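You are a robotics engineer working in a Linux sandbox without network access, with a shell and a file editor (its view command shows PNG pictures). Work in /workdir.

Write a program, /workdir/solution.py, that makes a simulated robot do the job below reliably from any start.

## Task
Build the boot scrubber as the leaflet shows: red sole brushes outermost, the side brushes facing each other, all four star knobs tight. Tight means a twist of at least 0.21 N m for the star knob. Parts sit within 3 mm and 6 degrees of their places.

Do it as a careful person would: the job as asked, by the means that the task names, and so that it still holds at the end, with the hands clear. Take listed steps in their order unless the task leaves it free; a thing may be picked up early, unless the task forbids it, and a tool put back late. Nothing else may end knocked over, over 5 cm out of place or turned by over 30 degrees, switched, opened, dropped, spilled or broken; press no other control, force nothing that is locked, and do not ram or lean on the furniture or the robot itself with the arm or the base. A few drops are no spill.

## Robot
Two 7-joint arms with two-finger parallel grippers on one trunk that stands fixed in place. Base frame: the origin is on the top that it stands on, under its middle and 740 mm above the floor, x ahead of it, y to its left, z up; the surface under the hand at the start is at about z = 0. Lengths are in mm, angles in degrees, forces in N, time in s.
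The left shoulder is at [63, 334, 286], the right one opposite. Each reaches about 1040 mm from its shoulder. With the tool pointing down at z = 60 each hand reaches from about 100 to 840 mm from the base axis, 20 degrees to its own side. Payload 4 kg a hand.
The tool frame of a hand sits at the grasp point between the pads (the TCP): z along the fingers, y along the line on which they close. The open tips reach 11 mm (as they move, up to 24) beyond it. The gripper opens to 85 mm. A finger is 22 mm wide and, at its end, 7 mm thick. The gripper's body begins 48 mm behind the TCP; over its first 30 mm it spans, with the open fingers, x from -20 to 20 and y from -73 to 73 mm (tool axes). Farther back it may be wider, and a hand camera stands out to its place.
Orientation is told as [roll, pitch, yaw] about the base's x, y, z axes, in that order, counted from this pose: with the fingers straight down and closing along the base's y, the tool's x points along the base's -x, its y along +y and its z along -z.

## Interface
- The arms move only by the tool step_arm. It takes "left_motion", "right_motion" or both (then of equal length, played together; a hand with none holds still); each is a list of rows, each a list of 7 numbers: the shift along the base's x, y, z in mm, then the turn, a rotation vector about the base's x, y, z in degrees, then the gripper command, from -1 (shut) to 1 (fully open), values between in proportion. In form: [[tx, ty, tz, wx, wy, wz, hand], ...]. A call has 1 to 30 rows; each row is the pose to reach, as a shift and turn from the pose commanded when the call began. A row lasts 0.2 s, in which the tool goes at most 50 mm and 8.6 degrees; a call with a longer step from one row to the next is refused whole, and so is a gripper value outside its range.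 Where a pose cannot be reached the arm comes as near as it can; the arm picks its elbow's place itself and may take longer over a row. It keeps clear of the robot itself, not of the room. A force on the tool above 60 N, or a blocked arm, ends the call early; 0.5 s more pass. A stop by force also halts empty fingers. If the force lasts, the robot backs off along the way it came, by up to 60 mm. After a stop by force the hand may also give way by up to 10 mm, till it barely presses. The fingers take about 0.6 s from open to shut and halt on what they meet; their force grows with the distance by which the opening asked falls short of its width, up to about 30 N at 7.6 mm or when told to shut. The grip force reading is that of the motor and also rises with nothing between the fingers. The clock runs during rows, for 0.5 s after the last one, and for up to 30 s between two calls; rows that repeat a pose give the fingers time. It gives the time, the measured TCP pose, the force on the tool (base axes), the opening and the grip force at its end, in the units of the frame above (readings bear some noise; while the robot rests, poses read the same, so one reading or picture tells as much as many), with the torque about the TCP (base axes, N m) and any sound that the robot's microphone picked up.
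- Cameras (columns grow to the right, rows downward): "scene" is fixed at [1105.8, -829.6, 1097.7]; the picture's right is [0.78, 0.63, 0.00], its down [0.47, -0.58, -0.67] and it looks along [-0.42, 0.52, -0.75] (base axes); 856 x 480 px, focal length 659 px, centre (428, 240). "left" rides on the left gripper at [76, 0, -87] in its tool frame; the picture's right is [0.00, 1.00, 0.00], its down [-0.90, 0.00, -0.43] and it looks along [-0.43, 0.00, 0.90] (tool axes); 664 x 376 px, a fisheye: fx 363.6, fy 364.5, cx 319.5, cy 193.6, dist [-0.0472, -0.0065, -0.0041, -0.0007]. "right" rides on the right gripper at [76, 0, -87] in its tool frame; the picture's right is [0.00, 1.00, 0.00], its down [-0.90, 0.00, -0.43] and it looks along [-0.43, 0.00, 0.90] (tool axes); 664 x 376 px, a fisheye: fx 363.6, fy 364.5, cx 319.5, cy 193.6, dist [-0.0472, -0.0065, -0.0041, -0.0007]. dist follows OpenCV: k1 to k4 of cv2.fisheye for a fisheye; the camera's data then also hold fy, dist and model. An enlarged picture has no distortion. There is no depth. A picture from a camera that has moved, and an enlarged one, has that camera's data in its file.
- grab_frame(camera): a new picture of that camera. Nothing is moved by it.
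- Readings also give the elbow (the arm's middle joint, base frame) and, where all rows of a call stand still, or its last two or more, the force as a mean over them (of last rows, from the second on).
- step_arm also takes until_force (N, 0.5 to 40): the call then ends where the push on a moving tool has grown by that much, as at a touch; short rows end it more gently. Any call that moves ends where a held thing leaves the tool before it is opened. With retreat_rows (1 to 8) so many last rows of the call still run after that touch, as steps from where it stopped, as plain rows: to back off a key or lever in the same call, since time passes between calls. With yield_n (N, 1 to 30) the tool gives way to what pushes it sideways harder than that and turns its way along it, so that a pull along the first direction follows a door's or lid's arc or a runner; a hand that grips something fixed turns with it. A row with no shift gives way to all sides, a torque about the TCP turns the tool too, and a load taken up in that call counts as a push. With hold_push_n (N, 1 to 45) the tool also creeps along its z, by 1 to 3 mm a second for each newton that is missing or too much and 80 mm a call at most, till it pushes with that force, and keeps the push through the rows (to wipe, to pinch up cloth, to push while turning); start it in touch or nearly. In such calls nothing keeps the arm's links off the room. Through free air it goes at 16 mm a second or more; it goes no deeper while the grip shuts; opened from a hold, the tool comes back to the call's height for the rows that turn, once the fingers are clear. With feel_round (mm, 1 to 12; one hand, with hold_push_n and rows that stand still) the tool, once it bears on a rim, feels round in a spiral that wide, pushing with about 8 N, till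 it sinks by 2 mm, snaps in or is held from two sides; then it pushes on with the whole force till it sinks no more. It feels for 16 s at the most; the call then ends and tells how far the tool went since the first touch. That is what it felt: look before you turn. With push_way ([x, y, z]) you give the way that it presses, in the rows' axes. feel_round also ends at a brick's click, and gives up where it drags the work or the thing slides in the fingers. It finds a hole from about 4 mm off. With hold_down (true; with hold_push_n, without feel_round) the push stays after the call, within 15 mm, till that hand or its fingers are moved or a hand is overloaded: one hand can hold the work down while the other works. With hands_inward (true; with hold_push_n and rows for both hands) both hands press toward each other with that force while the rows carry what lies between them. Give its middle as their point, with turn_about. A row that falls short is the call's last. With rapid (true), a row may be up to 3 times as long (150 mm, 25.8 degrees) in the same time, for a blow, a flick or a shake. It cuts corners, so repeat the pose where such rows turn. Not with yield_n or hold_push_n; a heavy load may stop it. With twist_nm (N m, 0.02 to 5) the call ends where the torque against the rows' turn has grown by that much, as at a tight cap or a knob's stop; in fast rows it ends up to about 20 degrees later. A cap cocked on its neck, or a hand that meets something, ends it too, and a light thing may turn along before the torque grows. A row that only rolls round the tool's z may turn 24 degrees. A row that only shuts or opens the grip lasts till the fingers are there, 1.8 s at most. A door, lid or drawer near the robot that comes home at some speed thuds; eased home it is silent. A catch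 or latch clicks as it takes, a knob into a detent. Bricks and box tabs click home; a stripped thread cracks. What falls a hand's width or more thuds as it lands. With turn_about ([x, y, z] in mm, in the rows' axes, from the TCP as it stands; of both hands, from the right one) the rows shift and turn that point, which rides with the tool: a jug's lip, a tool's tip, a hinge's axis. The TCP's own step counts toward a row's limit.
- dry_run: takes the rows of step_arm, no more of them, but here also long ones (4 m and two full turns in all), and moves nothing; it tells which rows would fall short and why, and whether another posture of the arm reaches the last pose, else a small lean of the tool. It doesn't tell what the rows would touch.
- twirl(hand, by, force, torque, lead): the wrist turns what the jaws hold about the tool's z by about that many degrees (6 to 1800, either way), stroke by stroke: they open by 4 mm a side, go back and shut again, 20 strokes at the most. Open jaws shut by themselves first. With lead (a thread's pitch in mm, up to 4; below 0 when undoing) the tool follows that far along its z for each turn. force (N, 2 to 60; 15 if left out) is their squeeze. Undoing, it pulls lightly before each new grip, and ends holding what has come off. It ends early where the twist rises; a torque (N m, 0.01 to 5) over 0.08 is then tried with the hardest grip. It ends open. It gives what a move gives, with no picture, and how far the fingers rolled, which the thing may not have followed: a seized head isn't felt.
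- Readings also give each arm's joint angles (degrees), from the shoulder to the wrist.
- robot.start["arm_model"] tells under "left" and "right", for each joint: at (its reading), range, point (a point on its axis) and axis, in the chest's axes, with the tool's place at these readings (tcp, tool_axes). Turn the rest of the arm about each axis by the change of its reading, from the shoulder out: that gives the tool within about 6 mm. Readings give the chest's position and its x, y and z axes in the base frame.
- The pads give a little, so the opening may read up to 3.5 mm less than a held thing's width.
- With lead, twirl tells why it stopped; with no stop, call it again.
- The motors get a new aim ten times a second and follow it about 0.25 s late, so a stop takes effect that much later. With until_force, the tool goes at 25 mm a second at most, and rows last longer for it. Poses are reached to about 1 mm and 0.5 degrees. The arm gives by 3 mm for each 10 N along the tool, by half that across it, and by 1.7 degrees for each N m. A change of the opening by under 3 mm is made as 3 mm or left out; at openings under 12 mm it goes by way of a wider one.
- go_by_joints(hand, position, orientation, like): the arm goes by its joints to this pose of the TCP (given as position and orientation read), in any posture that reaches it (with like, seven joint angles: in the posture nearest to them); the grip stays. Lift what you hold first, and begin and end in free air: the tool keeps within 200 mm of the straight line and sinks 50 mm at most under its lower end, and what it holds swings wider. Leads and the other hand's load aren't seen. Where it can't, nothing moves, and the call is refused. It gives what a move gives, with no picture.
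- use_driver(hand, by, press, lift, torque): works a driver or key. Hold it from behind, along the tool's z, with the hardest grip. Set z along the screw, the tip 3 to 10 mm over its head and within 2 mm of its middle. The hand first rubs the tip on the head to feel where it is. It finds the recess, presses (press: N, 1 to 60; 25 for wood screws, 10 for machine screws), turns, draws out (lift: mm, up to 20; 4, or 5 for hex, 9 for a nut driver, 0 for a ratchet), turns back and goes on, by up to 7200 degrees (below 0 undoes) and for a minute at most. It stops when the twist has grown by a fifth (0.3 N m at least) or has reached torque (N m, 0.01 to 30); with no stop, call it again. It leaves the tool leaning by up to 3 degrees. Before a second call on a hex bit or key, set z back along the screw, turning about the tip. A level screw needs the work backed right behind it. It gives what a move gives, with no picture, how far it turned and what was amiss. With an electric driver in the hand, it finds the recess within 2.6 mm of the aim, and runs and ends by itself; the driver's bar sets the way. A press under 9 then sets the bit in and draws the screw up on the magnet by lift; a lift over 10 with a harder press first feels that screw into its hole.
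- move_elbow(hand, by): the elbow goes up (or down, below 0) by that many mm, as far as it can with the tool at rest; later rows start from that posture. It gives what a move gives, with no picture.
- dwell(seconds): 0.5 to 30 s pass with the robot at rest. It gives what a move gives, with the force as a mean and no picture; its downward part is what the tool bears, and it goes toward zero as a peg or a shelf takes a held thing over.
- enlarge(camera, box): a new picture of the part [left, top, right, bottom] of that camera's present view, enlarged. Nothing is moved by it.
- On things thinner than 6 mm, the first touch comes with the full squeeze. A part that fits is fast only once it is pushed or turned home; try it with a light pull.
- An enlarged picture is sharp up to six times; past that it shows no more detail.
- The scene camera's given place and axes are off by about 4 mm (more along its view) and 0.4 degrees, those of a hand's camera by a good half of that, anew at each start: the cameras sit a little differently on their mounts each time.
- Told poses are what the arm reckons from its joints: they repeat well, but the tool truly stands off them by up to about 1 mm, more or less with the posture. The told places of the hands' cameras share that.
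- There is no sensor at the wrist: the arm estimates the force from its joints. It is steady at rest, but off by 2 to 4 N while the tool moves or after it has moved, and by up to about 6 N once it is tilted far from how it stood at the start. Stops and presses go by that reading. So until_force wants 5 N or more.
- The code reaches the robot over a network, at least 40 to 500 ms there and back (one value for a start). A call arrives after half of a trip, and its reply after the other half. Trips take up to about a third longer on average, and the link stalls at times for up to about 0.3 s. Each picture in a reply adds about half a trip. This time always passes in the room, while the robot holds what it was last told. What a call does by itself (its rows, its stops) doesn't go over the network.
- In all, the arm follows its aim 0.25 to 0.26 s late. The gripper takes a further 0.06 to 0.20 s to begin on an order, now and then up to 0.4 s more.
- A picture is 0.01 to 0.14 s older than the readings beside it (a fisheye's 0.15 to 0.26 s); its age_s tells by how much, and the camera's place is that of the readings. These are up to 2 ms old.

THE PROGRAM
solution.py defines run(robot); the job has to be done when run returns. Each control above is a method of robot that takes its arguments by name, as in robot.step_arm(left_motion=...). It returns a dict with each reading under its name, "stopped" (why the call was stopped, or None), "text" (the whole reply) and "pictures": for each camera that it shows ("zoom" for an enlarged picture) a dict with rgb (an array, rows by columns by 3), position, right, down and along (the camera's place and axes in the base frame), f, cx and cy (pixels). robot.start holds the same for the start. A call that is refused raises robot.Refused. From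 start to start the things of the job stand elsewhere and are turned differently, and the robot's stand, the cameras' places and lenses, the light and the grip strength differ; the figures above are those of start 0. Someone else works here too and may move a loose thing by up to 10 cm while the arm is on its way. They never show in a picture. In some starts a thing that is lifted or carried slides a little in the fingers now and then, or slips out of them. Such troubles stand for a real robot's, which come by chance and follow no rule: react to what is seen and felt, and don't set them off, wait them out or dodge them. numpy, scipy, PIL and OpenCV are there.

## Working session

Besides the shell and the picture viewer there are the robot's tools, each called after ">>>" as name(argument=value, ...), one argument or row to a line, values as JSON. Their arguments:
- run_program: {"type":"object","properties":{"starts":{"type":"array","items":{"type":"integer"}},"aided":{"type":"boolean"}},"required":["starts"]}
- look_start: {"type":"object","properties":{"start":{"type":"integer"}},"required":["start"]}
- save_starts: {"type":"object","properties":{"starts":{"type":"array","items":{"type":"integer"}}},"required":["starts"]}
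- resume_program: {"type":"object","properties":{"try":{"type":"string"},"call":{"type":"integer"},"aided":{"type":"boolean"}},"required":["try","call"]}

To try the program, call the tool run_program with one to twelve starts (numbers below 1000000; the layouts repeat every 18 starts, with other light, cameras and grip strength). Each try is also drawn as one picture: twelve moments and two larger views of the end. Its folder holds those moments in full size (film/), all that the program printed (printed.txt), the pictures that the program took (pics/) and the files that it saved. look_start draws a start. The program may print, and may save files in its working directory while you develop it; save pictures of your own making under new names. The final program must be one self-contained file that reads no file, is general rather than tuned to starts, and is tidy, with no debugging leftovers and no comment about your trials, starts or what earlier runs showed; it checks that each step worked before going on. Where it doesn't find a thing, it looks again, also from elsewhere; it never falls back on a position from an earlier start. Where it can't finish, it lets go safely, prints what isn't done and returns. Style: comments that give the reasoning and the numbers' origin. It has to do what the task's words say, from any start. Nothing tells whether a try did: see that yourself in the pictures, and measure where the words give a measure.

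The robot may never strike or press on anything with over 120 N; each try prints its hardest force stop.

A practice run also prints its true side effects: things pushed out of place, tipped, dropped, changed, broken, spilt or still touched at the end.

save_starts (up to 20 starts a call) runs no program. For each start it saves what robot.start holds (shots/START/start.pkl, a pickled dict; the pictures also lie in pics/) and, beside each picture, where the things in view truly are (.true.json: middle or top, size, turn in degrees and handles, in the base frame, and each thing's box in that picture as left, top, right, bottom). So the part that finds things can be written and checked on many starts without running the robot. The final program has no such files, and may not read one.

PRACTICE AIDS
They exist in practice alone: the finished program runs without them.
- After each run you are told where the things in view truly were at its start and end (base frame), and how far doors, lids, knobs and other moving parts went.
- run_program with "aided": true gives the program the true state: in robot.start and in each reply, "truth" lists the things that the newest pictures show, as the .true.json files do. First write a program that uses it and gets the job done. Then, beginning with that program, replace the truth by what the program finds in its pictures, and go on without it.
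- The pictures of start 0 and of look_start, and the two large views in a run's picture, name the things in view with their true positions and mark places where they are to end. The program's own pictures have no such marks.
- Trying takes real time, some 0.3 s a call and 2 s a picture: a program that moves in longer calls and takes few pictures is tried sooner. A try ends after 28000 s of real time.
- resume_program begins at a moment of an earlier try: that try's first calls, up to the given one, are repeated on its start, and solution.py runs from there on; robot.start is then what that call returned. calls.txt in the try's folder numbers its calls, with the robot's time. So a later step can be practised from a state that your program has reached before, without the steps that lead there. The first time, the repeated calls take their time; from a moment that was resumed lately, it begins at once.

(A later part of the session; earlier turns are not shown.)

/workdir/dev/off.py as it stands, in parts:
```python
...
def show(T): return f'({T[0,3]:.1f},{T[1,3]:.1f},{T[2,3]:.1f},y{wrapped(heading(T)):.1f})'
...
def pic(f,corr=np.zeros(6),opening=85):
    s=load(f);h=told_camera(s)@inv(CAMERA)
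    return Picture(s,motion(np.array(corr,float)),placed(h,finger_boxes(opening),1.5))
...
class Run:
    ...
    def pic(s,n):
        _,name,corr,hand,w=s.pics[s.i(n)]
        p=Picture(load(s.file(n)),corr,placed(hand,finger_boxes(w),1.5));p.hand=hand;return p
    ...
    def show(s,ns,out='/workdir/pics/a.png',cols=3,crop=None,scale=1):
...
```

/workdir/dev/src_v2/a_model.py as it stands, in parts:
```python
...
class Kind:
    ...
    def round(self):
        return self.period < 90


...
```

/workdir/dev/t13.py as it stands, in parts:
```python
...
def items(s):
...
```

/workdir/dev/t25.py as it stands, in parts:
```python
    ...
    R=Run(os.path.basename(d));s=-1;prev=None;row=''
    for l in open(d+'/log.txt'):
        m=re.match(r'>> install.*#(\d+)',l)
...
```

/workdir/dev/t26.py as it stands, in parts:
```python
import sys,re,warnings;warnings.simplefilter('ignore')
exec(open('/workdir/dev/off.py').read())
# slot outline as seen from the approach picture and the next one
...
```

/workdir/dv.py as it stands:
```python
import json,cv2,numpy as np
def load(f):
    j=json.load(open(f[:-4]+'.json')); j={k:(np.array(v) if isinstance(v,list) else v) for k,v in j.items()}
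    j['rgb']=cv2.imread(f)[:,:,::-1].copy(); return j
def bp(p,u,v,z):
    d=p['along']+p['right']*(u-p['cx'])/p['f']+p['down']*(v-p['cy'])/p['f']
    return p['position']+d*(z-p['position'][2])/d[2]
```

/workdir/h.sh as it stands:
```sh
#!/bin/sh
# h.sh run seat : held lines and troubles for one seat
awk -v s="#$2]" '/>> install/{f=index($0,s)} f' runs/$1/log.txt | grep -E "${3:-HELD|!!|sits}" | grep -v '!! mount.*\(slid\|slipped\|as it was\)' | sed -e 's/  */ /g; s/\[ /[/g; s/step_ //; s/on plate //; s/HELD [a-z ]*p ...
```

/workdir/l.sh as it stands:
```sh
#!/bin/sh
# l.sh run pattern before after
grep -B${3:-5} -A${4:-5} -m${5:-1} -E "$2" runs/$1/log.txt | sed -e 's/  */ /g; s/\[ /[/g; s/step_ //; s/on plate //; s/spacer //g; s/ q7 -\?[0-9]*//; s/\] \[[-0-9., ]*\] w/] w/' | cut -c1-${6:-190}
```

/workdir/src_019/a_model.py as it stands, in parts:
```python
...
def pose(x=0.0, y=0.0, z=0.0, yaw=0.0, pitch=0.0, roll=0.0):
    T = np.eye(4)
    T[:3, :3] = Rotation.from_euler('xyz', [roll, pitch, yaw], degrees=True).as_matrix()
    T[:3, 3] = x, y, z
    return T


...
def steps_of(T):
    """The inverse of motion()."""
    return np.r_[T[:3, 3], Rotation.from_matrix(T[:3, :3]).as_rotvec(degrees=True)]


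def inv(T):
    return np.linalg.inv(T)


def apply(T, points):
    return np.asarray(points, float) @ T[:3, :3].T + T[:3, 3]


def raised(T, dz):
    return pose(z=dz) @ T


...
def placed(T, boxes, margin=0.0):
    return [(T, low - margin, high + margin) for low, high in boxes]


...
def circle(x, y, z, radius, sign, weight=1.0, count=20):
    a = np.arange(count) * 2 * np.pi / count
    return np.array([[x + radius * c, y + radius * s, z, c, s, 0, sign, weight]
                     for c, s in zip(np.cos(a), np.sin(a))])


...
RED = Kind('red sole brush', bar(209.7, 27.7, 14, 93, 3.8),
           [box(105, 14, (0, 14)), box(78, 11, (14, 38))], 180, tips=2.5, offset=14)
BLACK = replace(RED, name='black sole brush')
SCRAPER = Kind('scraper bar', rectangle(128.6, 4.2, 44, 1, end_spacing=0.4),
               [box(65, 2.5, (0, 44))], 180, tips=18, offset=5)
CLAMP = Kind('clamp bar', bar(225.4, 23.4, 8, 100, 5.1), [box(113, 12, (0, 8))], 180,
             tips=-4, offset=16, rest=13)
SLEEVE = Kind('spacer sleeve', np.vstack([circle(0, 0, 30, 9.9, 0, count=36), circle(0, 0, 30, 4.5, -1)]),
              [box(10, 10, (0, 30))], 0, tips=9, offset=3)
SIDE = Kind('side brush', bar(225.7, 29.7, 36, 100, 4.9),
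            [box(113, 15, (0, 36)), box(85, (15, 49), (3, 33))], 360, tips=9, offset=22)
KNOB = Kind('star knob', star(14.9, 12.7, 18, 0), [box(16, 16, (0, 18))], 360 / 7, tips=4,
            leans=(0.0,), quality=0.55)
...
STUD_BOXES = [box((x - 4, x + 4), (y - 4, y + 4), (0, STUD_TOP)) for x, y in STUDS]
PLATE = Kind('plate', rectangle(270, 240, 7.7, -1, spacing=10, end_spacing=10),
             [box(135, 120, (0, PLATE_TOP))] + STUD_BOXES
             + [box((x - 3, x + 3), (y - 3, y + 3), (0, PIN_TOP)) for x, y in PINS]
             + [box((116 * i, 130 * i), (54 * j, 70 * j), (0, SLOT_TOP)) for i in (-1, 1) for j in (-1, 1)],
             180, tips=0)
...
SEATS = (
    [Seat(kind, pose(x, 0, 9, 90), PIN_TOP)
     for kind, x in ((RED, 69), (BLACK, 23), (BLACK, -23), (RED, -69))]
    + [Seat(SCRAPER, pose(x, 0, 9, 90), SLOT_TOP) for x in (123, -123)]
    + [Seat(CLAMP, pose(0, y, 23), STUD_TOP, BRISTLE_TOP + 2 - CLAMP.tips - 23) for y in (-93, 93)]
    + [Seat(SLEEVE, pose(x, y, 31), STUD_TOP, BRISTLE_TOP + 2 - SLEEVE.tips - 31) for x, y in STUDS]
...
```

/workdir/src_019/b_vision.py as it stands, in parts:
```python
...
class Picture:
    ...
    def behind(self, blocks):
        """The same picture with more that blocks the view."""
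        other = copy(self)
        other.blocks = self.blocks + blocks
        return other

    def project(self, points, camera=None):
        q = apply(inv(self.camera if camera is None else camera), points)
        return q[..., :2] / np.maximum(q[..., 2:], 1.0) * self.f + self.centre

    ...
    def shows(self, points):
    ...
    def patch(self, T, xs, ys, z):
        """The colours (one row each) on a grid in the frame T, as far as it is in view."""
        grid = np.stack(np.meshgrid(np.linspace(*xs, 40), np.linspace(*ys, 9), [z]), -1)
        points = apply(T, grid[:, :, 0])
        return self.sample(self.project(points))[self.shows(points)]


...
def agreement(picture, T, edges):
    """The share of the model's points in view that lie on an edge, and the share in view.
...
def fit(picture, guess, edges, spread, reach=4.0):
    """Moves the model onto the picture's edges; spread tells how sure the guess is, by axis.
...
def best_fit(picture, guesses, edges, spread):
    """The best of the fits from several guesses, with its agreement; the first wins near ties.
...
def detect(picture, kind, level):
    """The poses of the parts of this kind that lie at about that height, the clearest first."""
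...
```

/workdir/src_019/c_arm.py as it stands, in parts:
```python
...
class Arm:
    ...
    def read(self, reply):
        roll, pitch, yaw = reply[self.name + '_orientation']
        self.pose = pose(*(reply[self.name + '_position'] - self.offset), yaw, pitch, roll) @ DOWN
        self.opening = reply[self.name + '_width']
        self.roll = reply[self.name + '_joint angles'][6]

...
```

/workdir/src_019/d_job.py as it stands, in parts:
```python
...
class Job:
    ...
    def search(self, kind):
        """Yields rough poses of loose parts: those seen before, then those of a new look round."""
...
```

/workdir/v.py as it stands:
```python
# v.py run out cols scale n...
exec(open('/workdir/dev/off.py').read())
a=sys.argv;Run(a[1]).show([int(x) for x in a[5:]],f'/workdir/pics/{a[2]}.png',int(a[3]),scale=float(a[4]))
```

View /workdir/pics/a.png

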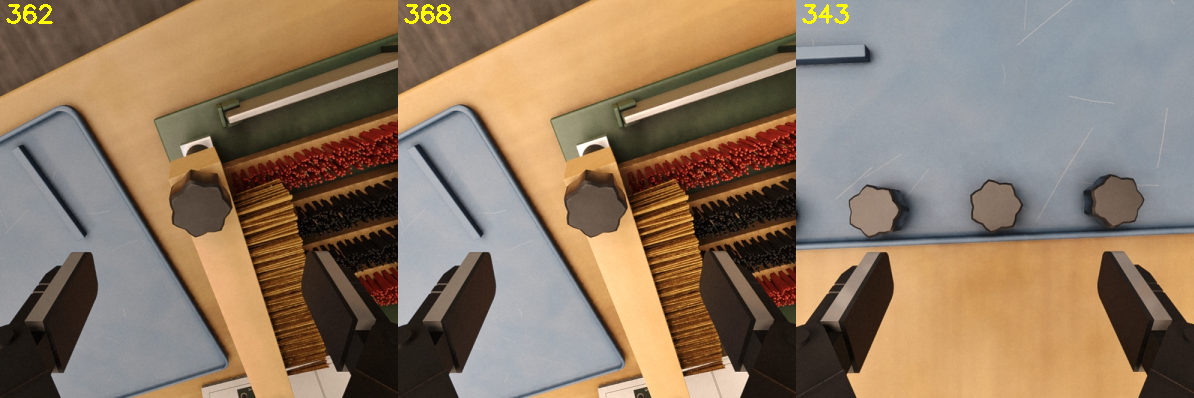

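```bash
cd /workdir && cat > dev/t28.py <<'E'
# colour margins of true detections
exec(open('/workdir/dev/off.py').read())
import re as _re
KK={k.name:k for k in (RED,BLACK,SCRAPER,CLAMP,SLEEVE,SIDE,KNOB)}
def P(s):
    v=[float(x) for x in _re.findall(r'-?\d+\.?\d*',s)];return pose(*v[:3],v[5],v[4],v[3])
def feats(picture,kind,T):
    def colour(xs, ys, z=kind.top, statistic=np.median):
        colours = picture.patch(T, xs, ys, z)
        return statistic(colours, 0) + 1 if len(colours) > 20 else np.full(3, np.nan)
    hx,hy=(0.5 if kind is KNOB else 0.6)*kind.boxes[0][1,:2]
    r,g,b=colour((-hx,hx),(-hy,hy))
    d=dict(rb=r/b,gr=g/r,gb=g/b,mx=max(r,g,b),g=g)
    if kind in(RED,BLACK):
        r, g, b = colour((-60, 60), (-7, 7), 28, np.mean)
        wood = np.nanmax([colour((80, 87), (-10, 10)), colour((-87, -80), (-10, 10)), [1] * 3], 0)
        d=dict(red=r/g/(wood[0]/wood[1]),woodrb=wood[0]/wood[2],dark=g/wood[1])
    if kind is SCRAPER: d['beside']=max(colour((-50, 50), ys)[2] for ys in ((5, 9), (-9, -5)))/b
    if kind is KNOB: d['grain']=colour((-hx,hx),(-hy,hy),statistic=np.std)[0]/r
    return d
def one(d):
    name=os.path.basename(d);R=Run(name);out=[];plate=None
    for l in open(d+'/log.txt'):
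        m=_re.search(r'plate (<[^>]*>)\s*$',l)
        if m and 'HELD' not in l: plate=P(m[1])
        try:
            m=_re.match(r'\s*inspect \[([a-z ]+) <.*\] -> (<.*>) pic(\d+)',l)
            if m: out.append((m[1],name,int(m[3]),feats(R.pic(int(m[3])),KK[m[1]],P(m[2]))))
            m=_re.match(r'\s*(?:see_knob|knob_gap) \[star knob#(\d+)\].* pic(\d+)',l)
            if m:
                p=R.pic(int(m[2]));pl=plate@SEATS[int(m[1])].pose
                T,q=best_fit(p,[raised(T,z) for z in(0,6) for T in [pl@pose(yaw=a) for a in(0,17,34)]],KNOB.edges,(0.3, 0.3, 5, 0.01, 0.01, 3))
                f=feats(p,KNOB,T);f['q']=q;out.append(('mounted knob',name,int(m[2]),f))
            m=_re.match(r'\s*find_plate .* pic(\d+)',l)
            if m: out.append(('plate',name,int(m[1]),feats(R.pic(int(m[1])),PLATE,plate)))
        except Exception as e: print(name,e)
    return out
from multiprocessing import Pool
ds=sorted(glob.glob('runs/01[4689]_*'))
res=sum(Pool(os.cpu_count()).map(one,ds),[])
pickle.dump(res,open('/tmp/col.pkl','wb'))
for k in dict.fromkeys(r[0] for r in res):
    rs=[r for r in res if r[0]==k];print(k,len(rs))
    for f in rs[0][3]:
        v=np.array([r[3][f] for r in rs]);a,b=np.nanargmin(v),np.nanargmax(v)
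        print('   ',f,np.nanpercentile(v,[0,2,50,98,100]),rs[a][1:3],rs[b][1:3])
E
nproc; time python3 dev/t28.py
```

```text
2
plate 54
    rb [0.83 0.83 1.1  2.11 2.19] ('016_start31', 642) ('016_start27', 888)
    gr [0.74 0.75 1.08 1.14 1.17] ('016_start23', 602) ('019_start49', 7)
    gb [0.91 0.92 1.19 1.61 1.64] ('016_start27', 543) ('016_start27', 888)
    mx [ 81.    92.33 133.27 175.78 185.26] ('016_start23', 648) ('016_start23', 602)
    g [ 69.26  71.42 130.65 160.66 161.21] ('016_start23', 648) ('018_start44', 7)
red sole brush 66
    red [1.47 1.5  1.62 1.75 1.76] ('019_start49', 110) ('019_start56', 41)
    woodrb [1.25 1.27 1.48 1.59 1.6 ] ('019_start49', 41) ('016_start31', 39)
    dark [0.22 0.22 0.26 0.29 0.3 ] ('016_start20', 33) ('018_start44', 110)
black sole brush 58
    red [1.03 1.04 1.11 1.17 1.18] ('019_start49', 89) ('019_start46', 62)
    woodrb [1.27 1.28 1.47 1.61 1.62] ('019_start49', 89) ('019_start47', 65)
    dark [0.2  0.2  0.23 0.26 0.27] ('018_start39', 65) ('018_start44', 83)
scraper bar 87
    rb [0.91 0.97 1.05 1.13 1.14] ('019_start49', 152) ('016_start27', 123)
    gr [0.95 0.96 0.98 1.02 1.06] ('016_start27', 123) ('019_start49', 152)
    gb [0.96 0.98 1.04 1.08 1.09] ('019_start49', 131) ('016_start23', 132)
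    mx [184.43 197.76 239.52 254.86 255.44] ('016_start18', 138) ('019_start48', 125)
    g [184.22 194.32 234.38 254.5  255.34] ('016_start18', 138) ('019_start48', 125)
    beside [0.33 0.34 0.48 0.56 0.57] ('016_start31', 216) ('019_start48', 125)
clamp bar 54
    rb [0.93 0.93 0.98 1.07 1.12] ('018_start45', 172) ('019_start49', 201)
    gr [0.93 0.95 1.   1.05 1.05] ('019_start49', 201) ('019_start56', 207)
    gb [0.94 0.97 1.   1.04 1.04] ('018_start45', 172) ('019_start49', 201)
    mx [197.   215.71 248.4  255.73 255.8 ] ('018_start37', 225) ('016_start23', 206)
    g [196.17 212.65 242.37 255.69 255.77] ('018_start37', 225) ('016_start23', 206)
spacer sleeve 105
    rb [0.92 0.92 1.17 1.35 1.36] ('019_start49', 290) ('016_start27', 257)
    gr [0.85 0.87 0.92 1.02 1.02] ('018_start36', 278) ('019_start49', 290)
    gb [0.94 0.94 1.07 1.17 1.18] ('019_start49', 271) ('016_start27', 215)
    mx [ 59.21  65.02  81.01 102.34 108.86] ('018_start45', 285) ('019_start47', 278)
    g [55.98 58.75 74.05 95.19 97.18] ('018_start45', 285) ('019_start47', 278)
side brush 56
    rb [1.43 1.45 1.6  1.76 1.82] ('019_start48', 328) ('019_start53', 322)
    gr [0.76 0.77 0.83 0.87 0.88] ('019_start53', 322) ('019_start48', 328)
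    gb [1.24 1.24 1.33 1.43 1.45] ('016_start18', 296) ('016_start27', 320)
    mx [185.17 194.34 223.32 255.74 255.81] ('018_start39', 335) ('019_start48', 328)
    g [151.94 162.32 187.63 218.27 225.67] ('018_start39', 335) ('019_start48', 328)
star knob 154
    rb [1.03 1.05 1.13 1.35 1.37] ('018_start39', 465) ('016_start27', 553)
    gr [0.85 0.86 0.93 0.96 0.98] ('016_start23', 655) ('018_start39', 465)
    gb [1.01 1.01 1.05 1.15 1.18] ('018_start39', 465) ('016_start27', 553)
    mx [ 77.02  83.31 106.31 134.53 141.93] ('018_start42', 369) ('018_start44', 497)
    g [ 68.7   73.37  98.6  126.31 132.83] ('016_start27', 553) ('018_start44', 497)
    grain [0.02 0.02 0.04 0.08 0.1 ] ('019_start52', 482) ('019_start51', 484)
mounted knob 559
    rb [0.81 1.03 1.21 4.47 4.88] ('016_start27', 546) ('016_start27', 664)
    gr [0.59 0.6  0.9  0.99 1.17] ('016_start27', 657) ('016_start18', 562)
    gb [0.91 0.99 1.09 2.74 2.91] ('016_start27', 546) ('016_start18', 598)
    mx [ 31.33  40.71  69.7  176.99 223.15] ('016_start18', 562) ('016_start25', 1198)
    g [ 31.33  37.24  61.93 134.17 213.16] ('016_start18', 562) ('016_start25', 1198)
    grain [0.03 0.04 0.1  0.56 1.78] ('019_start48', 440) ('016_start18', 562)
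    q [0.12 0.33 0.73 0.9  0.93] ('019_start46', 512) ('016_start25', 955)
real	0m31.475s
user	0m57.413s
sys	0m1.998s
```

```bash
cd /workdir && grep -E "^ +sits \[(spacer|side)" runs/019_start46/log.txt | cut -c1-170; ./l.sh 019_start46 "met something" 12 14 1 200; grep -hE "^ +sits " runs/019_*/log.txt | sed -e 's/#[0-9]*//' | awk '{k=$2; q=$NF; gsub(/\]/,"",q); if(!(k in m)||q<m[k])m[k]=q} END{for(k in m)print k,m[k]}'
```

```text
   sits [spacer sleeve#8] -> False pic241    [[ 0.45  0.28 -9.01 -0.    0.    0.  ] 0.25]
   sits [spacer sleeve#8] -> True pic249    [[ 1.55  2.09  1.35 -0.    0.   -0.  ] 1.00]
   sits [spacer sleeve#9] -> False pic272    [[ 0.24  0.46 -7.29 -0.    0.    0.  ] 0.41]
   sits [spacer sleeve#9] -> True pic280    [[ 0.84  1.83  0.77 -0.    0.   -0.  ] 0.97]
   sits [spacer sleeve#10] -> True pic302    [[ 0.52  0.24 -0.46 -0.    0.    0.  ] 0.85]
   sits [spacer sleeve#11] -> True pic321    [[-0.12  0.5  -0.11 -0.   -0.    0.  ] 0.86]
   sits [side brush#12] -> False pic349    [[ 0.13 -0.72  3.93  0.    0.    0.07] 0.97]
   sits [side brush#12] -> True pic353    [[ 0.51  1.4  -0.19 -0.    0.    0.16] 0.99]
   sits [side brush#13] -> True pic379    [[-0.7   1.12 -0.38 -0.   -0.    0.03] 0.97]
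>> set_down [<414.1 -251.2 5.0 r-0.0 p-0.0 y88.2>] call 495
 496 l t 1322.4 <426.3 -213.6 187.0 r0.2 p0.0 y119.2> err [0.4 0.6 0. ] F [-0.4, 0.5, -1.1] w 31.9 
 497 l t 1325.2 <414.5 -251.6 76.8 r0.2 p0.1 y121.1> err [0. 0. -0.6] F [0.7, 0.1, 0.3] w 31.6 
 498 l t 1328.7 <414.3 -251.8 31.6 r0.1 p0.1 y121.1> err [-0.2 -0.2 3.2] F [-0.9, 1.3, 3.1] w 31.6 {'until_force': 10} 
 499 l t 1330.5 <414.4 -251.8 31.5 r0.1 p0.1 y121.1> err [-0.1 -0.2 3.1] F [0.1, -0.2, -0.9] w 36.5 
 500 l t 1332.8 <413.9 -251.7 162.1 r0.2 p0.0 y121.1> err [-0.6 -0.1 0.1] F [0.2, -0.5, -2.6] w 36.5 
 501 l t 1337.7 <419.6 470.2 300.7 r-0.1 p0.1 y-179.7> err [-0.4 0.2 0.7] F [0.1, -0.6, -1.0] w 36.5 
 502 r t 1342.2 <413.9 -281.5 81.6 r-0.1 p25.5 y-90.1> err [-0.2 0.6 -0.4] F [-1.4, -1.5, 0.6] w 85.3 
 loose [pic503 star knob -1.00] -> [<412.6 -252.4 -1.0 r0.0 p0.0 y-2.7>] pic503 
 inspect [star knob <414.1 -251.2 5.0 r-0.0 p-0.0 y88.2>] -> <412.6 -252.4 0.0 r-0.0 p0.0 y-2.7> pic503 
 504 r t 1347.0 <412.9 -252.4 59.9 r0.0 p0.0 y-93.0> err [0.3 -0. -0.3] F [-1.8, -0.6, -0.6] w 46.4 
 506 r t 1349.7 <412.6 -252.5 37.0 r-0.2 p0.0 y-92.9> err [0.4 0.5 9.8] F [-2.4, 0.3, 1.4] w 46.4 {'until_force': 10} ["stopped in row 7 (right hand): the force on the tool changed by as much as was a
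 !! take the fingers met something on the way to the star knob
 507 r t 1351.1 <412.5 -252.6 36.9 r-0.1 p0.0 y-93.0> err [0.3 0.4 -0.1] F [-2.2, -0.3, -0.4] w 51.3 
 508 r t 1353.2 <412.2 -253.3 162.2 r-0.1 p0.0 y-93.0> err [-0.1 -0.4 0.2] F [-2.4, 0.4, 0.3] w 51.3 
 509 r t 1355.4 <511.8 -162.9 268.7 r-0.0 p25.3 y-89.6> err [0.3 -0.1 0. ] F [-1.9, -0.8, 0.0] w 85.3 
 fit_plate [pic510] -> [<509.7 -23.2 -1.0 r-0.0 p0.0 y0.6> 0.77 0.68] pic510 
 measure_plate [pic510] -> True pic510 plate <509.7 -23.2 -1.0 r-0.0 p0.0 y0.6> 
 511 r t 1359.5 <600.6 -119.0 162.8 r0.3 p0.1 y-158.6> err [0.1 0.1 0.3] F [-2.7, -0.4, 0.3] w 85.3 
 see_knob [star knob#16] -> [right None] pic512 [[-0.04 -0.09 3.22 0. -0. 28.3 ] 0.15]
 sits [star knob#16] -> False pic512 [[-0.04 -0.09 3.22 0. -0. 28.3 ] 0.15]
>> fetch [star knob#16] call 512
 513 r t 1363.7 <513.4 -394.2 307.8 r0.3 p25.4 y-89.9> err [-0.2 -0.2 -0.2] F [-1.9, -0.7, -0.3] w 85.3 
 loose [pic514 star knob 5.00] -> [<412.4 -251.5 5.0 r0.0 p0.0 y43.8>] pic514 
 loose [pic514 star knob 20.00] -> [<415.7 -256.0 20.0 r0.0 p0.0 y-3.0>] pic514 
 loose [pic514 star knob 33.00] -> [<418.9 -259.8 33.0 r0.0 p0.0 y-1.9>] pic514 
 loose [pic514 star knob 47.00] -> [<423.3 -264.4 47.0 r0.0 p0.0 y-2.6>] pic514 
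[red 0.94
[black 0.94
[star 0.15
[side 0.27
[spacer 0.25
[scraper 0.21
[clamp 0.95
```

```bash
cd /workdir && grep -hE "^ +sits " runs/019_*/log.txt | grep False | cut -c1-120; grep -E "calibrate \[" runs/019_start46/log.txt | cut -c1-200; python3 v.py 019_start46 a 2 0.9 241 272 349 503
```

```text
   sits [spacer sleeve#8] -> False pic241    [[ 0.45  0.28 -9.01 -0.    0.    0.  ] 0.25]
   sits [spacer sleeve#9] -> False pic272    [[ 0.24  0.46 -7.29 -0.    0.    0.  ] 0.41]
   sits [side brush#12] -> False pic349    [[ 0.13 -0.72  3.93  0.    0.    0.07] 0.97]
   sits [star knob#16] -> False pic512    [[-0.04 -0.09  3.22  0.   -0.   28.3 ] 0.15]
   sits [scraper bar#5] -> False pic158    [[-0.34  0.1  -2.62 -0.   -0.   -0.3 ] 0.23]
   sits [scraper bar#4] -> False pic143    [[-0.8  -0.19 -2.74  0.   -0.   -0.45] 0.22]
   sits [star knob#14] -> False pic368    [[ 0.59  0.59  6.15  0.    0.   48.48] 0.70]
   sits [star knob#14] -> False pic403    [[ 0.63  0.91  6.15 -0.    0.   -0.86] 0.64]
   sits [star knob#14] -> False pic438    [[ 0.68  0.8   6.69 -0.    0.   48.35] 0.74]
   sits [star knob#14] -> False pic473    [[ 0.47  0.64  5.52 -0.    0.    0.86] 0.66]
   sits [star knob#14] -> False pic508    [[ 0.66  0.85  6.86 -0.    0.   45.81] 0.76]
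   sits [scraper bar#4] -> False pic161    [[-0.1   0.54 -3.6  -0.    0.    0.95] 0.21]
   sits [scraper bar#4] -> False pic194    [[-0.37  0.81 -4.28 -0.   -0.    0.23] 0.21]
   sits [scraper bar#5] -> False pic245    [[-1.19 -0.61 -2.73  0.   -0.    0.71] 0.22]
   sits [side brush#13] -> False pic450    [[ 7.64 -1.07 12.52 -0.   -0.    0.01] 0.27]
>> calibrate [right] call 7
   calibrate [right] -> True pic21  corr [-0.03  1.17 -1.33 -0.14 -0.07  0.07]  
>> calibrate [left] call 21
   calibrate [left] -> True pic36  corr [ 0.76 -0.4   5.3  -0.03 -0.04  0.03]  
```

View /workdir/pics/a.png

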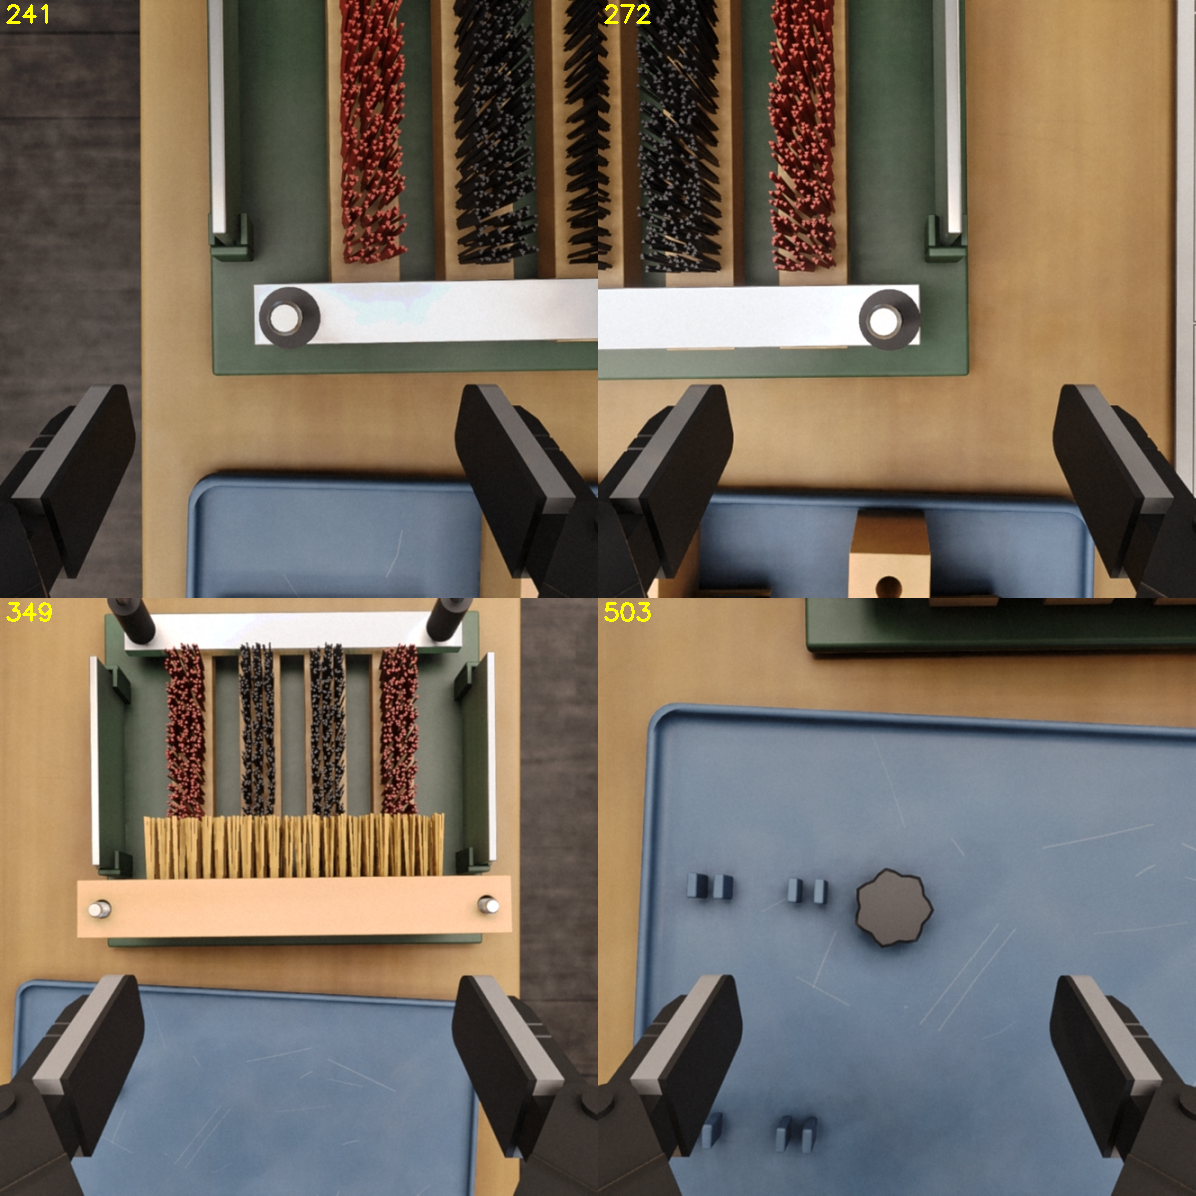

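```bash
cd /workdir && cat > dev/t29.py <<'E'
# what do the colour tests reject?
exec(open('/workdir/dev/t28.py').read().split('def one(d)')[0])
_ll=looks_like
def one(d):
    global looks_like
    name=os.path.basename(d);R=Run(name);out=[];plate=None;n=0;did=set()
    for l in open(d+'/log.txt'):
        m=_re.search(r'plate (<[^>]*>)\s*$',l)
        if m and 'HELD' not in l: plate=P(m[1])
        m=_re.match(r'>> install \[.*#(\d+)\]',l)
        if m: n=int(m[1])
        m=_re.match(r'\s*loose \[pic(\d+) ([a-z ]+) ([-\d.]+)\]',l)
        if not m or int(m[1]) in did: continue
        i=int(m[1]);did.add(i);p=R.pic(i)
        p=p.behind([b for s in SEATS[:n] for b in placed(plate@s.pose,s.kind.boxes,2.0)])
        far=p.camera[2,3]>350
        if len(did)>40: continue
        for kind in ({s.kind for s in SEATS[n:]} if far else [SEATS[n].kind]):
          for level in ([kind.rest]+([20.,33.,47.,97.] if far and kind is SEATS[n].kind and kind.round else [])):
            def looks_like(picture,kind,T):
                ok=_ll(picture,kind,T);uv=picture.project(apply(T,[[0,0,kind.top]]))[0]
                s=int(max(30,kind.high[0]*1.3*picture.f/np.linalg.norm(T[:3,3]-picture.camera[:3,3])))
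                crop=cv2.resize(cv2.getRectSubPix(picture.image.clip(0,255).astype(np.uint8),(2*s,2*s),(float(uv[0]),float(uv[1]))),(96,96),interpolation=cv2.INTER_AREA)
                out.append((kind.name,name,i,feats(picture,kind,T),ok,agreement(picture,T,kind.edges)[0],T,level,crop));return ok
            detect(p,kind,level)
    return out
from multiprocessing import Pool
ds=sorted(glob.glob('runs/01[689]_*'))
res=sum(Pool(2).map(one,ds,1),[])
pickle.dump(res,open('/tmp/rej.pkl','wb'))
for k in KK: print(k,sum(r[0]==k and r[4] for r in res),sum(r[0]==k and not r[4] for r in res))
E
export OMP_NUM_THREADS=1 OPENBLAS_NUM_THREADS=1; time python3 dev/t29.py
```

```text
Still running in the background as job /tmp/bash_jobs.1000/57e3d2e3f834 (pid 8965).
```

```bash
cd /workdir && cat /tmp/bash_jobs.1000/57e3d2e3f834/stdout | tail -12; python3 - <<'E'
import pickle,numpy as np,cv2
res=pickle.load(open('/tmp/rej.pkl','rb'))
rows=[]
for k in dict.fromkeys(r[0] for r in res):
    rs=[r for r in res if r[0]==k and not r[4]]
    if not rs: continue
    if 'sole' in k: rs=[r for r in rs if not (r[3]['woodrb']>1.25 and r[3]['dark']<0.6)]
    print(k,len(rs))
    idx=np.linspace(0,len(rs)-1,min(len(rs),26)).astype(int) if rs else []
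    ims=[]
    for i in idx:
        r=rs[i];im=np.ascontiguousarray(r[8][:,:,::-1]);f=r[3]
        t=('%.2f'%f.get('rb',f.get('woodrb')))
        cv2.putText(im,k[:3]+t,(1,10),0,.4,(0,255,255),1);cv2.putText(im,'q%.2f z%d'%(r[5],r[7]),(1,92),0,.4,(0,255,255),1);ims.append(im)
    while len(ims)%13: ims.append(np.zeros((96,96,3),np.uint8))
    rows+=[np.hstack(ims[j:j+13]) for j in range(0,len(ims),13)]
cv2.imwrite('pics/a.png',np.vstack(rows))
E
```

```text
red sole brush 176 133
black sole brush 120 119
scraper bar 262 52
clamp bar 198 0
spacer sleeve 606 1
side brush 220 0
star knob 513 379
black sole brush 2
spacer sleeve 1
scraper bar 52
red sole brush 9
star knob 379
```

View /workdir/pics/a.png

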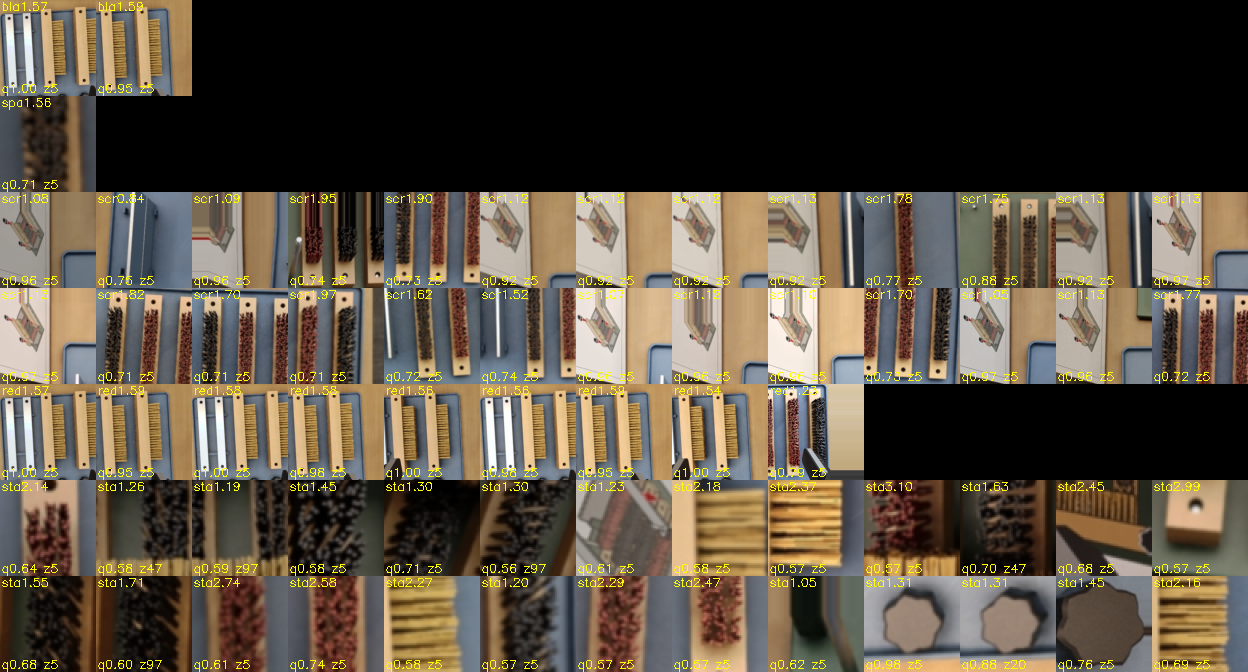

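```bash
cd /workdir && python3 - <<'E'
import pickle,numpy as np,cv2
np.set_printoptions(precision=2,suppress=True,linewidth=170)
res=pickle.load(open('/tmp/rej.pkl','rb'))
def sheet(rs,lab):
    ims=[]
    for r in rs:
        im=np.ascontiguousarray(r[8][:,:,::-1]);f=r[3]
        cv2.putText(im,lab(f),(1,10),0,.38,(0,255,255),1);cv2.putText(im,'q%.2f z%d'%(r[5],r[7]),(1,92),0,.4,(0,255,255),1);ims.append(im)
    while len(ims)%13: ims.append(np.zeros((96,96,3),np.uint8))
    return [np.hstack(ims[j:j+13]) for j in range(0,len(ims),13)]
kn=[r for r in res if r[0]=='star knob']
rej=sorted([r for r in kn if not r[4] and r[3]['grain']<0.2],key=lambda r:r[3]['grain'])
print(len(rej), 'accepted grain',np.percentile([r[3]['grain'] for r in kn if r[4]],[50,90,98,100]))
acc=sorted([r for r in kn if r[4]],key=lambda r:-r[3]['grain'])[:13]
lab=lambda f:'%.2f %d g%.2f'%(f['rb'],f['mx'],f['grain'])
rows=sheet(rej[:52],lab)+sheet(acc,lab)
for r in res:
    if 'sole' in r[0] and not r[4] and not (r[3]['woodrb']>1.25 and r[3]['dark']<0.6): print(r[:3],{k:round(float(v),2) for k,v in r[3].items()})
sc=[r for r in res if r[0]=='scraper bar']
for ok in (0,1):
    v=np.array([[r[3]['rb'],r[3]['beside']] for r in sc if r[4]==ok]);
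    if ok: print('acc',v.min(0),np.nanmax(v,0))
    else: print('rej low rb: beside',np.sort(v[v[:,0]<1.35][:,1])[:4],'rej low beside: rb',np.sort(v[~(v[:,1]>0.8)][:,0])[:6])
for k in ('spacer sleeve','side brush','clamp bar'):
    rs=[r for r in res if r[0]==k and r[4]];print(k,{f:np.percentile([r[3][f] for r in rs],[0,100]) for f in ('rb','mx','g')})
cv2.imwrite('pics/a.png',np.vstack(rows))
col=pickle.load(open('/tmp/col.pkl','rb'))
m=[r for r in col if r[0]=='mounted knob' and r[1][:3] in('018','019')]
print(len(m),{f:np.percentile([r[3][f] for r in m if r[3]['q']>0.4],[0,1,50,99,100]) for f in ('rb','mx','grain','q')})
print([(r[1],r[2],{k:round(float(v),2) for k,v in r[3].items()}) for r in m if r[3]['q']<0.5][:10])
pl=[r for r in col if r[0]=='plate' and r[2]<12]
print({f:np.percentile([r[3][f] for r in pl],[0,50,100]) for f in ('gr','gb')})
E
```

```text
60 accepted grain [0.03 0.05 0.16 0.2 ]
('black sole brush', '016_start31', 97) {'red': 0.99, 'woodrb': 1.57, 'dark': 0.99}
('black sole brush', '016_start31', 97) {'red': 1.0, 'woodrb': 1.59, 'dark': 0.98}
('red sole brush', '016_start31', 97) {'red': 0.99, 'woodrb': 1.57, 'dark': 0.99}
('red sole brush', '016_start31', 97) {'red': 1.0, 'woodrb': 1.59, 'dark': 0.98}
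('red sole brush', '016_start31', 138) {'red': 0.99, 'woodrb': 1.58, 'dark': 0.98}
('red sole brush', '016_start31', 138) {'red': 1.0, 'woodrb': 1.58, 'dark': 0.98}
('red sole brush', '016_start31', 154) {'red': 1.0, 'woodrb': 1.56, 'dark': 0.99}
('red sole brush', '016_start31', 167) {'red': 1.0, 'woodrb': 1.56, 'dark': 0.99}
('red sole brush', '016_start31', 167) {'red': 1.0, 'woodrb': 1.59, 'dark': 0.98}
('red sole brush', '016_start31', 185) {'red': 1.0, 'woodrb': 1.54, 'dark': 1.0}
('red sole brush', '019_start49', 41) {'red': 0.94, 'woodrb': 1.23, 'dark': 0.22}
rej low rb: beside [0.86 0.99 1.   1.  ] rej low beside: rb [1.75 1.85 1.95]
acc [0.78 0.28] [1.17 0.77]
spacer sleeve {'rb': array([0.92, 1.36]), 'mx': array([ 29.07, 108.88]), 'g': array([24.15, 97.17])}
side brush {'rb': array([1.38, 2.72]), 'mx': array([ 57.31, 255.82]), 'g': array([ 41.84, 230.87])}
clamp bar {'rb': array([0.92, 1.12]), 'mx': array([192.41, 255.81]), 'g': array([191.35, 255.78])}
346 {'rb': array([0.92, 0.92, 1.17, 1.42, 1.43]), 'mx': array([ 35.5 ,  38.99,  63.2 , 103.24, 108.49]), 'grain': array([0.03, 0.04, 0.07, 0.15, 0.15]), 'q': array([0.49, 0.53, 0.76, 0.9 , 0.93])}
[('018_start38', 656, {'rb': 1.22, 'gr': 0.9, 'gb': 1.1, 'mx': 52.21, 'g': 47.02, 'grain': 0.11, 'q': 0.49}), ('018_start44', 580, {'rb': 1.57, 'gr': 0.87, 'gb': 1.37, 'mx': 204.72, 'g': 178.87, 'grain': 0.15, 'q': 0.32}), ('019_start46', 512, {'rb': 1.65, 'gr': 0.83, 'gb': 1.37, 'mx': 217.95, 'g': 180.66, 'grain': 0.09, 'q': 0.12})]
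{'gr': array([1.03, 1.09, 1.17]), 'gb': array([1.05, 1.18, 1.25])}
```

View /workdir/pics/a.png

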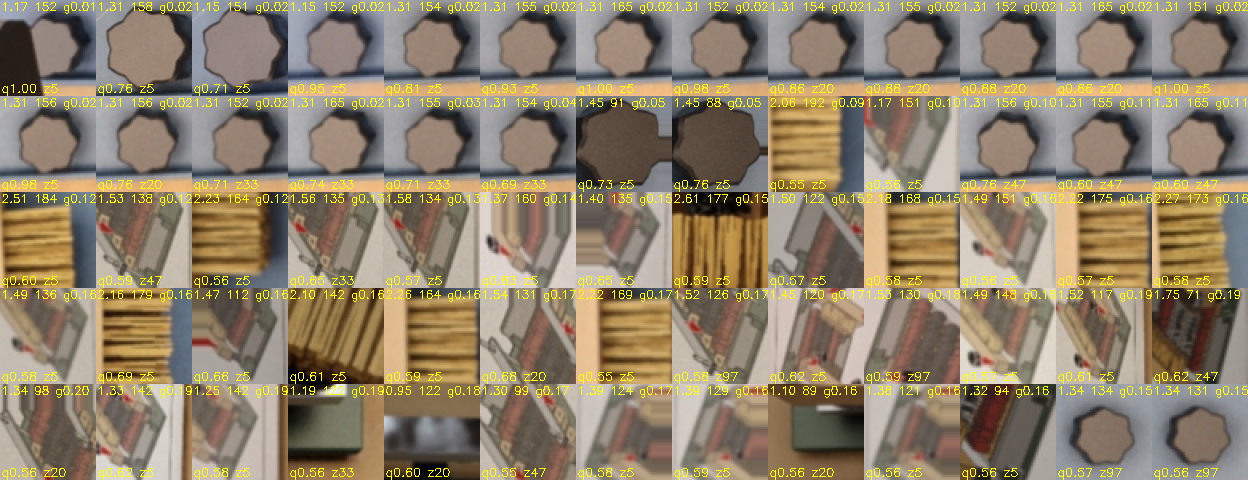

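```bash
cd /workdir && cat > dev/t30.py <<'E'
# mounted-sleeve / side checks
exec(open('/workdir/dev/t28.py').read().split('def one(d)')[0])
def cases(d,what):
    name=os.path.basename(d);R=Run(name);plate=None
    for l in open(d+'/log.txt'):
        m=_re.search(r'plate (<[^>]*>)\s*$',l)
        if m and 'HELD' not in l: plate=P(m[1])
        m=_re.match(r'\s*sits \[%s#(\d+)\] -> (\w+) pic(\d+)'%what,l)
        if m: yield name,int(m[3]),R.pic(int(m[3])),plate,SEATS[int(m[1])],m[2]
if __name__=='__main__':
  for what in ('spacer sleeve','side brush'):
    for name,n,p,plate,seat,ok in cases('runs/019_start46',what):
        place=plate@seat.pose;pb=p.behind(placed(plate,STUD_BOXES,1.0));e=seat.kind.edges
        print(n,ok,show(plate),'cam',p.camera[:3,3],'seen',pb.shows(apply(place,e[:,:3])).sum(),len(e))
        for sp in ((3,3,5,.01,.01,3),(3,3,1,.01,.01,3)):
            T=fit(pb,place,e,sp,3.0);print('    ',steps_of(inv(place)@T)[:3],np.round(agreement(pb,T,e),2))
        if what[1]=='p':
            e=circle(0,0,30,9.9,-1,count=36);T=fit(pb,place,e,(3,3,1,.01,.01,3),3.0);print('   s',steps_of(inv(place)@T)[:3],np.round(agreement(pb,T,e),2))
  R=Run('019_start46');a=R.pic(349).image;b=R.pic(353).image
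  cv2.imwrite('pics/a.png',cv2.resize(np.vstack([a[260:420],b[260:420]])[:,:,::-1].clip(0,255).astype(np.uint8),None,fx=1.9,fy=1.9,interpolation=cv2.INTER_CUBIC))
E
python3 dev/t30.py; ./h.sh 019_start46 12 '.' 170 | sed -n '8,32p'
```

```text
241 False (509.7,-23.7,-1.1,y0.6) cam [608.22  70.21 204.61] seen 36 56
     [ 0.64  0.54 -8.05] [0.28 0.57]
     [1.74 2.57 0.64] [1.   0.52]
   s [1.74 2.58 0.35] [1.   0.75]
249 True (509.8,-23.4,-1.5,y0.5) cam [608.15  70.2  204.7 ] seen 34 56
     [ 0.15  0.44 -7.77] [0.19 0.57]
     [1.48 2.2  0.94] [1.   0.57]
   s [1.49 2.22 0.45] [1.   0.83]
272 False (509.9,-24.2,-0.6,y0.5) cam [407.94  67.39 204.7 ] seen 34 56
     [ 0.27  0.46 -7.25] [0.41 0.57]
     [-0.26  0.62 -0.44] [0.25 0.57]
   s [1.01 2.64 0.05] [0.93 0.81]
280 True (510.1,-23.6,-0.5,y0.5) cam [408.44  68.2  205.4 ] seen 34 56
     [0.81 1.79 0.78] [0.97 0.55]
     [0.82 1.8  0.44] [0.96 0.55]
   s [0.84 1.81 0.18] [0.89 0.86]
302 True (509.9,-23.3,-0.8,y0.6) cam [ 610.87 -116.06  211.73] seen 36 56
     [ 0.48  0.15 -0.46] [0.85 0.61]
     [ 0.48  0.16 -0.27] [0.85 0.61]
   s [ 0.48  0.16 -0.14] [0.85 0.94]
321 True (509.7,-24.1,-0.6,y0.6) cam [ 410.37 -119.97  211.63] seen 34 56
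     [-0.07  0.53 -0.15] [0.86 0.64]
     [-0.07  0.53 -0.07] [0.86 0.64]
   s [-0.07  0.55 -0.07] [0.83 1.  ]
349 False (512.0,-22.0,-0.1,y0.7) cam [ 513.38 -116.67  328.33] seen 140 180
     [ 0.05 -0.77  3.96] [0.97 0.81]
     [ 0.04 -0.76  3.7 ] [0.97 0.81]
353 True (509.8,-23.8,-0.7,y0.6) cam [ 510.48 -118.16  327.63] seen 140 180
     [ 0.54  1.41 -0.16] [0.99 0.84]
     [ 0.53  1.41 -0.17] [0.99 0.84]
379 True (511.9,-21.8,0.1,y0.7) cam [509.36  71.47 322.2 ] seen 140 180
     [-0.75  1.17 -0.39] [1.   0.83]
     [-0.76  1.17 -0.37] [0.97 0.83]
 loose [pic326 side brush 20.00] -> [<513.4 266.9 4.1 r0 p0.2 y88.5> <413.5 269.6 4.3 r0 p-0.1 y88.5>] pic326 
 loose [pic326 side brush 47.00] -> [<513.4 267.0 4.6 r0.0 p-0.3 y88.5>] pic326 
 327 l t 659.8 <514.2 297.8 158.8 r0.2 p25.4 y90.1> err [0.8 -0.2 0 ] F [0.8, -1.1, -1.3] w 85.3 
 loose [pic328 side brush 3.81] -> [<513.5 267.1 4.5 r0 p0.1 y88.5> <413.5 269.7 4.4 r0.0 p-0.1 y88.4>] pic328 
 inspect [side brush <513.5 266.8 3.8 r0 p0.5 y88.5>] -> <513.5 267.1 5.0 r0 p0.0 y88.5> pic328 
 329 l t 665.8 <498.9 283.8 162.1 r0.0 p25.9 y-114.7> err [-0.1 -0.1 0.1] F [0.8, -1.3, -0.1] w 78.3 
 330 l t 668.0 <496.5 281.9 85.9 r0.1 p25.6 y-91.5> err [-0.3 0.1 0.1] F [0.8, -1.3, 0.8] w 78.3 
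 332 l t 671.6 <496.8 280.3 35.9 r0.2 p25.4 y-91.5> err [0 -1.5 1. ] F [0.5, -1.0, 0.4] w 78.3 {'until_force': 10} ['the left upper arm leant on something, up to 26 N']
 333 l t 673.7 <497.5 280.1 36.0 r-0.3 p25.4 y-91.7> err [0.7 -1.2 0.8] F [1.6, -1.1, 0.3] w 64.1 ['the left upper arm leant on something, up to 25 N']
 335 l t 675.7 <496.6 280.8 54.7 r-0.5 p25.6 y-91.9> err [-0.5 -0.1 -0.7] F [0.1, -0.4, -2.6] w 64.1 {'until_force': 15} ['the left upper arm leant on something, up to 26
 take [side brush <513.5 267.1 5.0 r0 p0.0 y88.5> G(l [497.1 289.5 14. ] y268 l26 w64/78)] -> True pic334 
>> mount [side brush#12] call 335
 336 l t 679.8 <508.7 -25.0 188.4 r-0.2 p25.3 y-179.1> err [-0.6 0 0 ] F [0.8, -0.6, -2.9] w 64.1 ['the left upper arm leant on something, up to 9 N']
 337 [0.2 -0.1 -0.4 0 -0.3 0.1] <-13.5 -17.9 158.0 r-0.1 p-0.2 y0.4> q [1. 0.41] w 64.1
 fit_plate [pic337] -> [<512.0 -22.0 -0.1 r0.0 p0.0 y0.7> 0.88 1.00] pic337 
 measure_plate [pic337] -> True pic337 plate <512.0 -22.0 -0.1 r0.0 p0.0 y0.7> 
 338 l t 682.1 <526.2 -97.5 153.2 r-0.5 p25.3 y-179.6> err [0.4 0.5 -0.8] F [0.6, -1.0, -2.8] w 64.1 
 339 [0.2 0 -0.4 0 -0.2 0.1] <0.5 -92.0 122.0 r0.2 p-0.1 y-0.1> q [1. 0.43] w 64.1
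 340 l t 684.6 <525.2 -97.6 139.1 r-0.5 p25.3 y-179.6> err [-0.5 0.4 0 ] F [0.7, -0.7, -3.5] w 64.1 
 341 l t 686.8 <526.0 -97.4 129.2 r-0.5 p25.3 y-179.6> err [0.3 0.6 0.1] F [-0.4, -0.9, -2.3] w 64.1 {'until_force': 8} 
 342 [0.2 0 -0.4 0 -0.1 0 ] <0.5 -92.5 97.8 r0.2 p0 y-0.1> q [1. 0.44] w 64.1
 sinks [98.00 [0 0 0.]] -> True pic342 
 343 l t 690.2 <525.7 -97.7 91.6 r-0.4 p25.4 y-179.6> err [0.1 0.3 -0.5] F [1.3, -1.1, -1.3] w 64.1 {'until_force': 12} 
 344 [-0.2 0 0.1 0 0 0.1] <-0.5 -92.8 61.0 r0.1 p0.0 y-0.1> q [0.78 0.49] w 64.1
 sinks [61.00 [0 0 0.]] -> True pic344 
```

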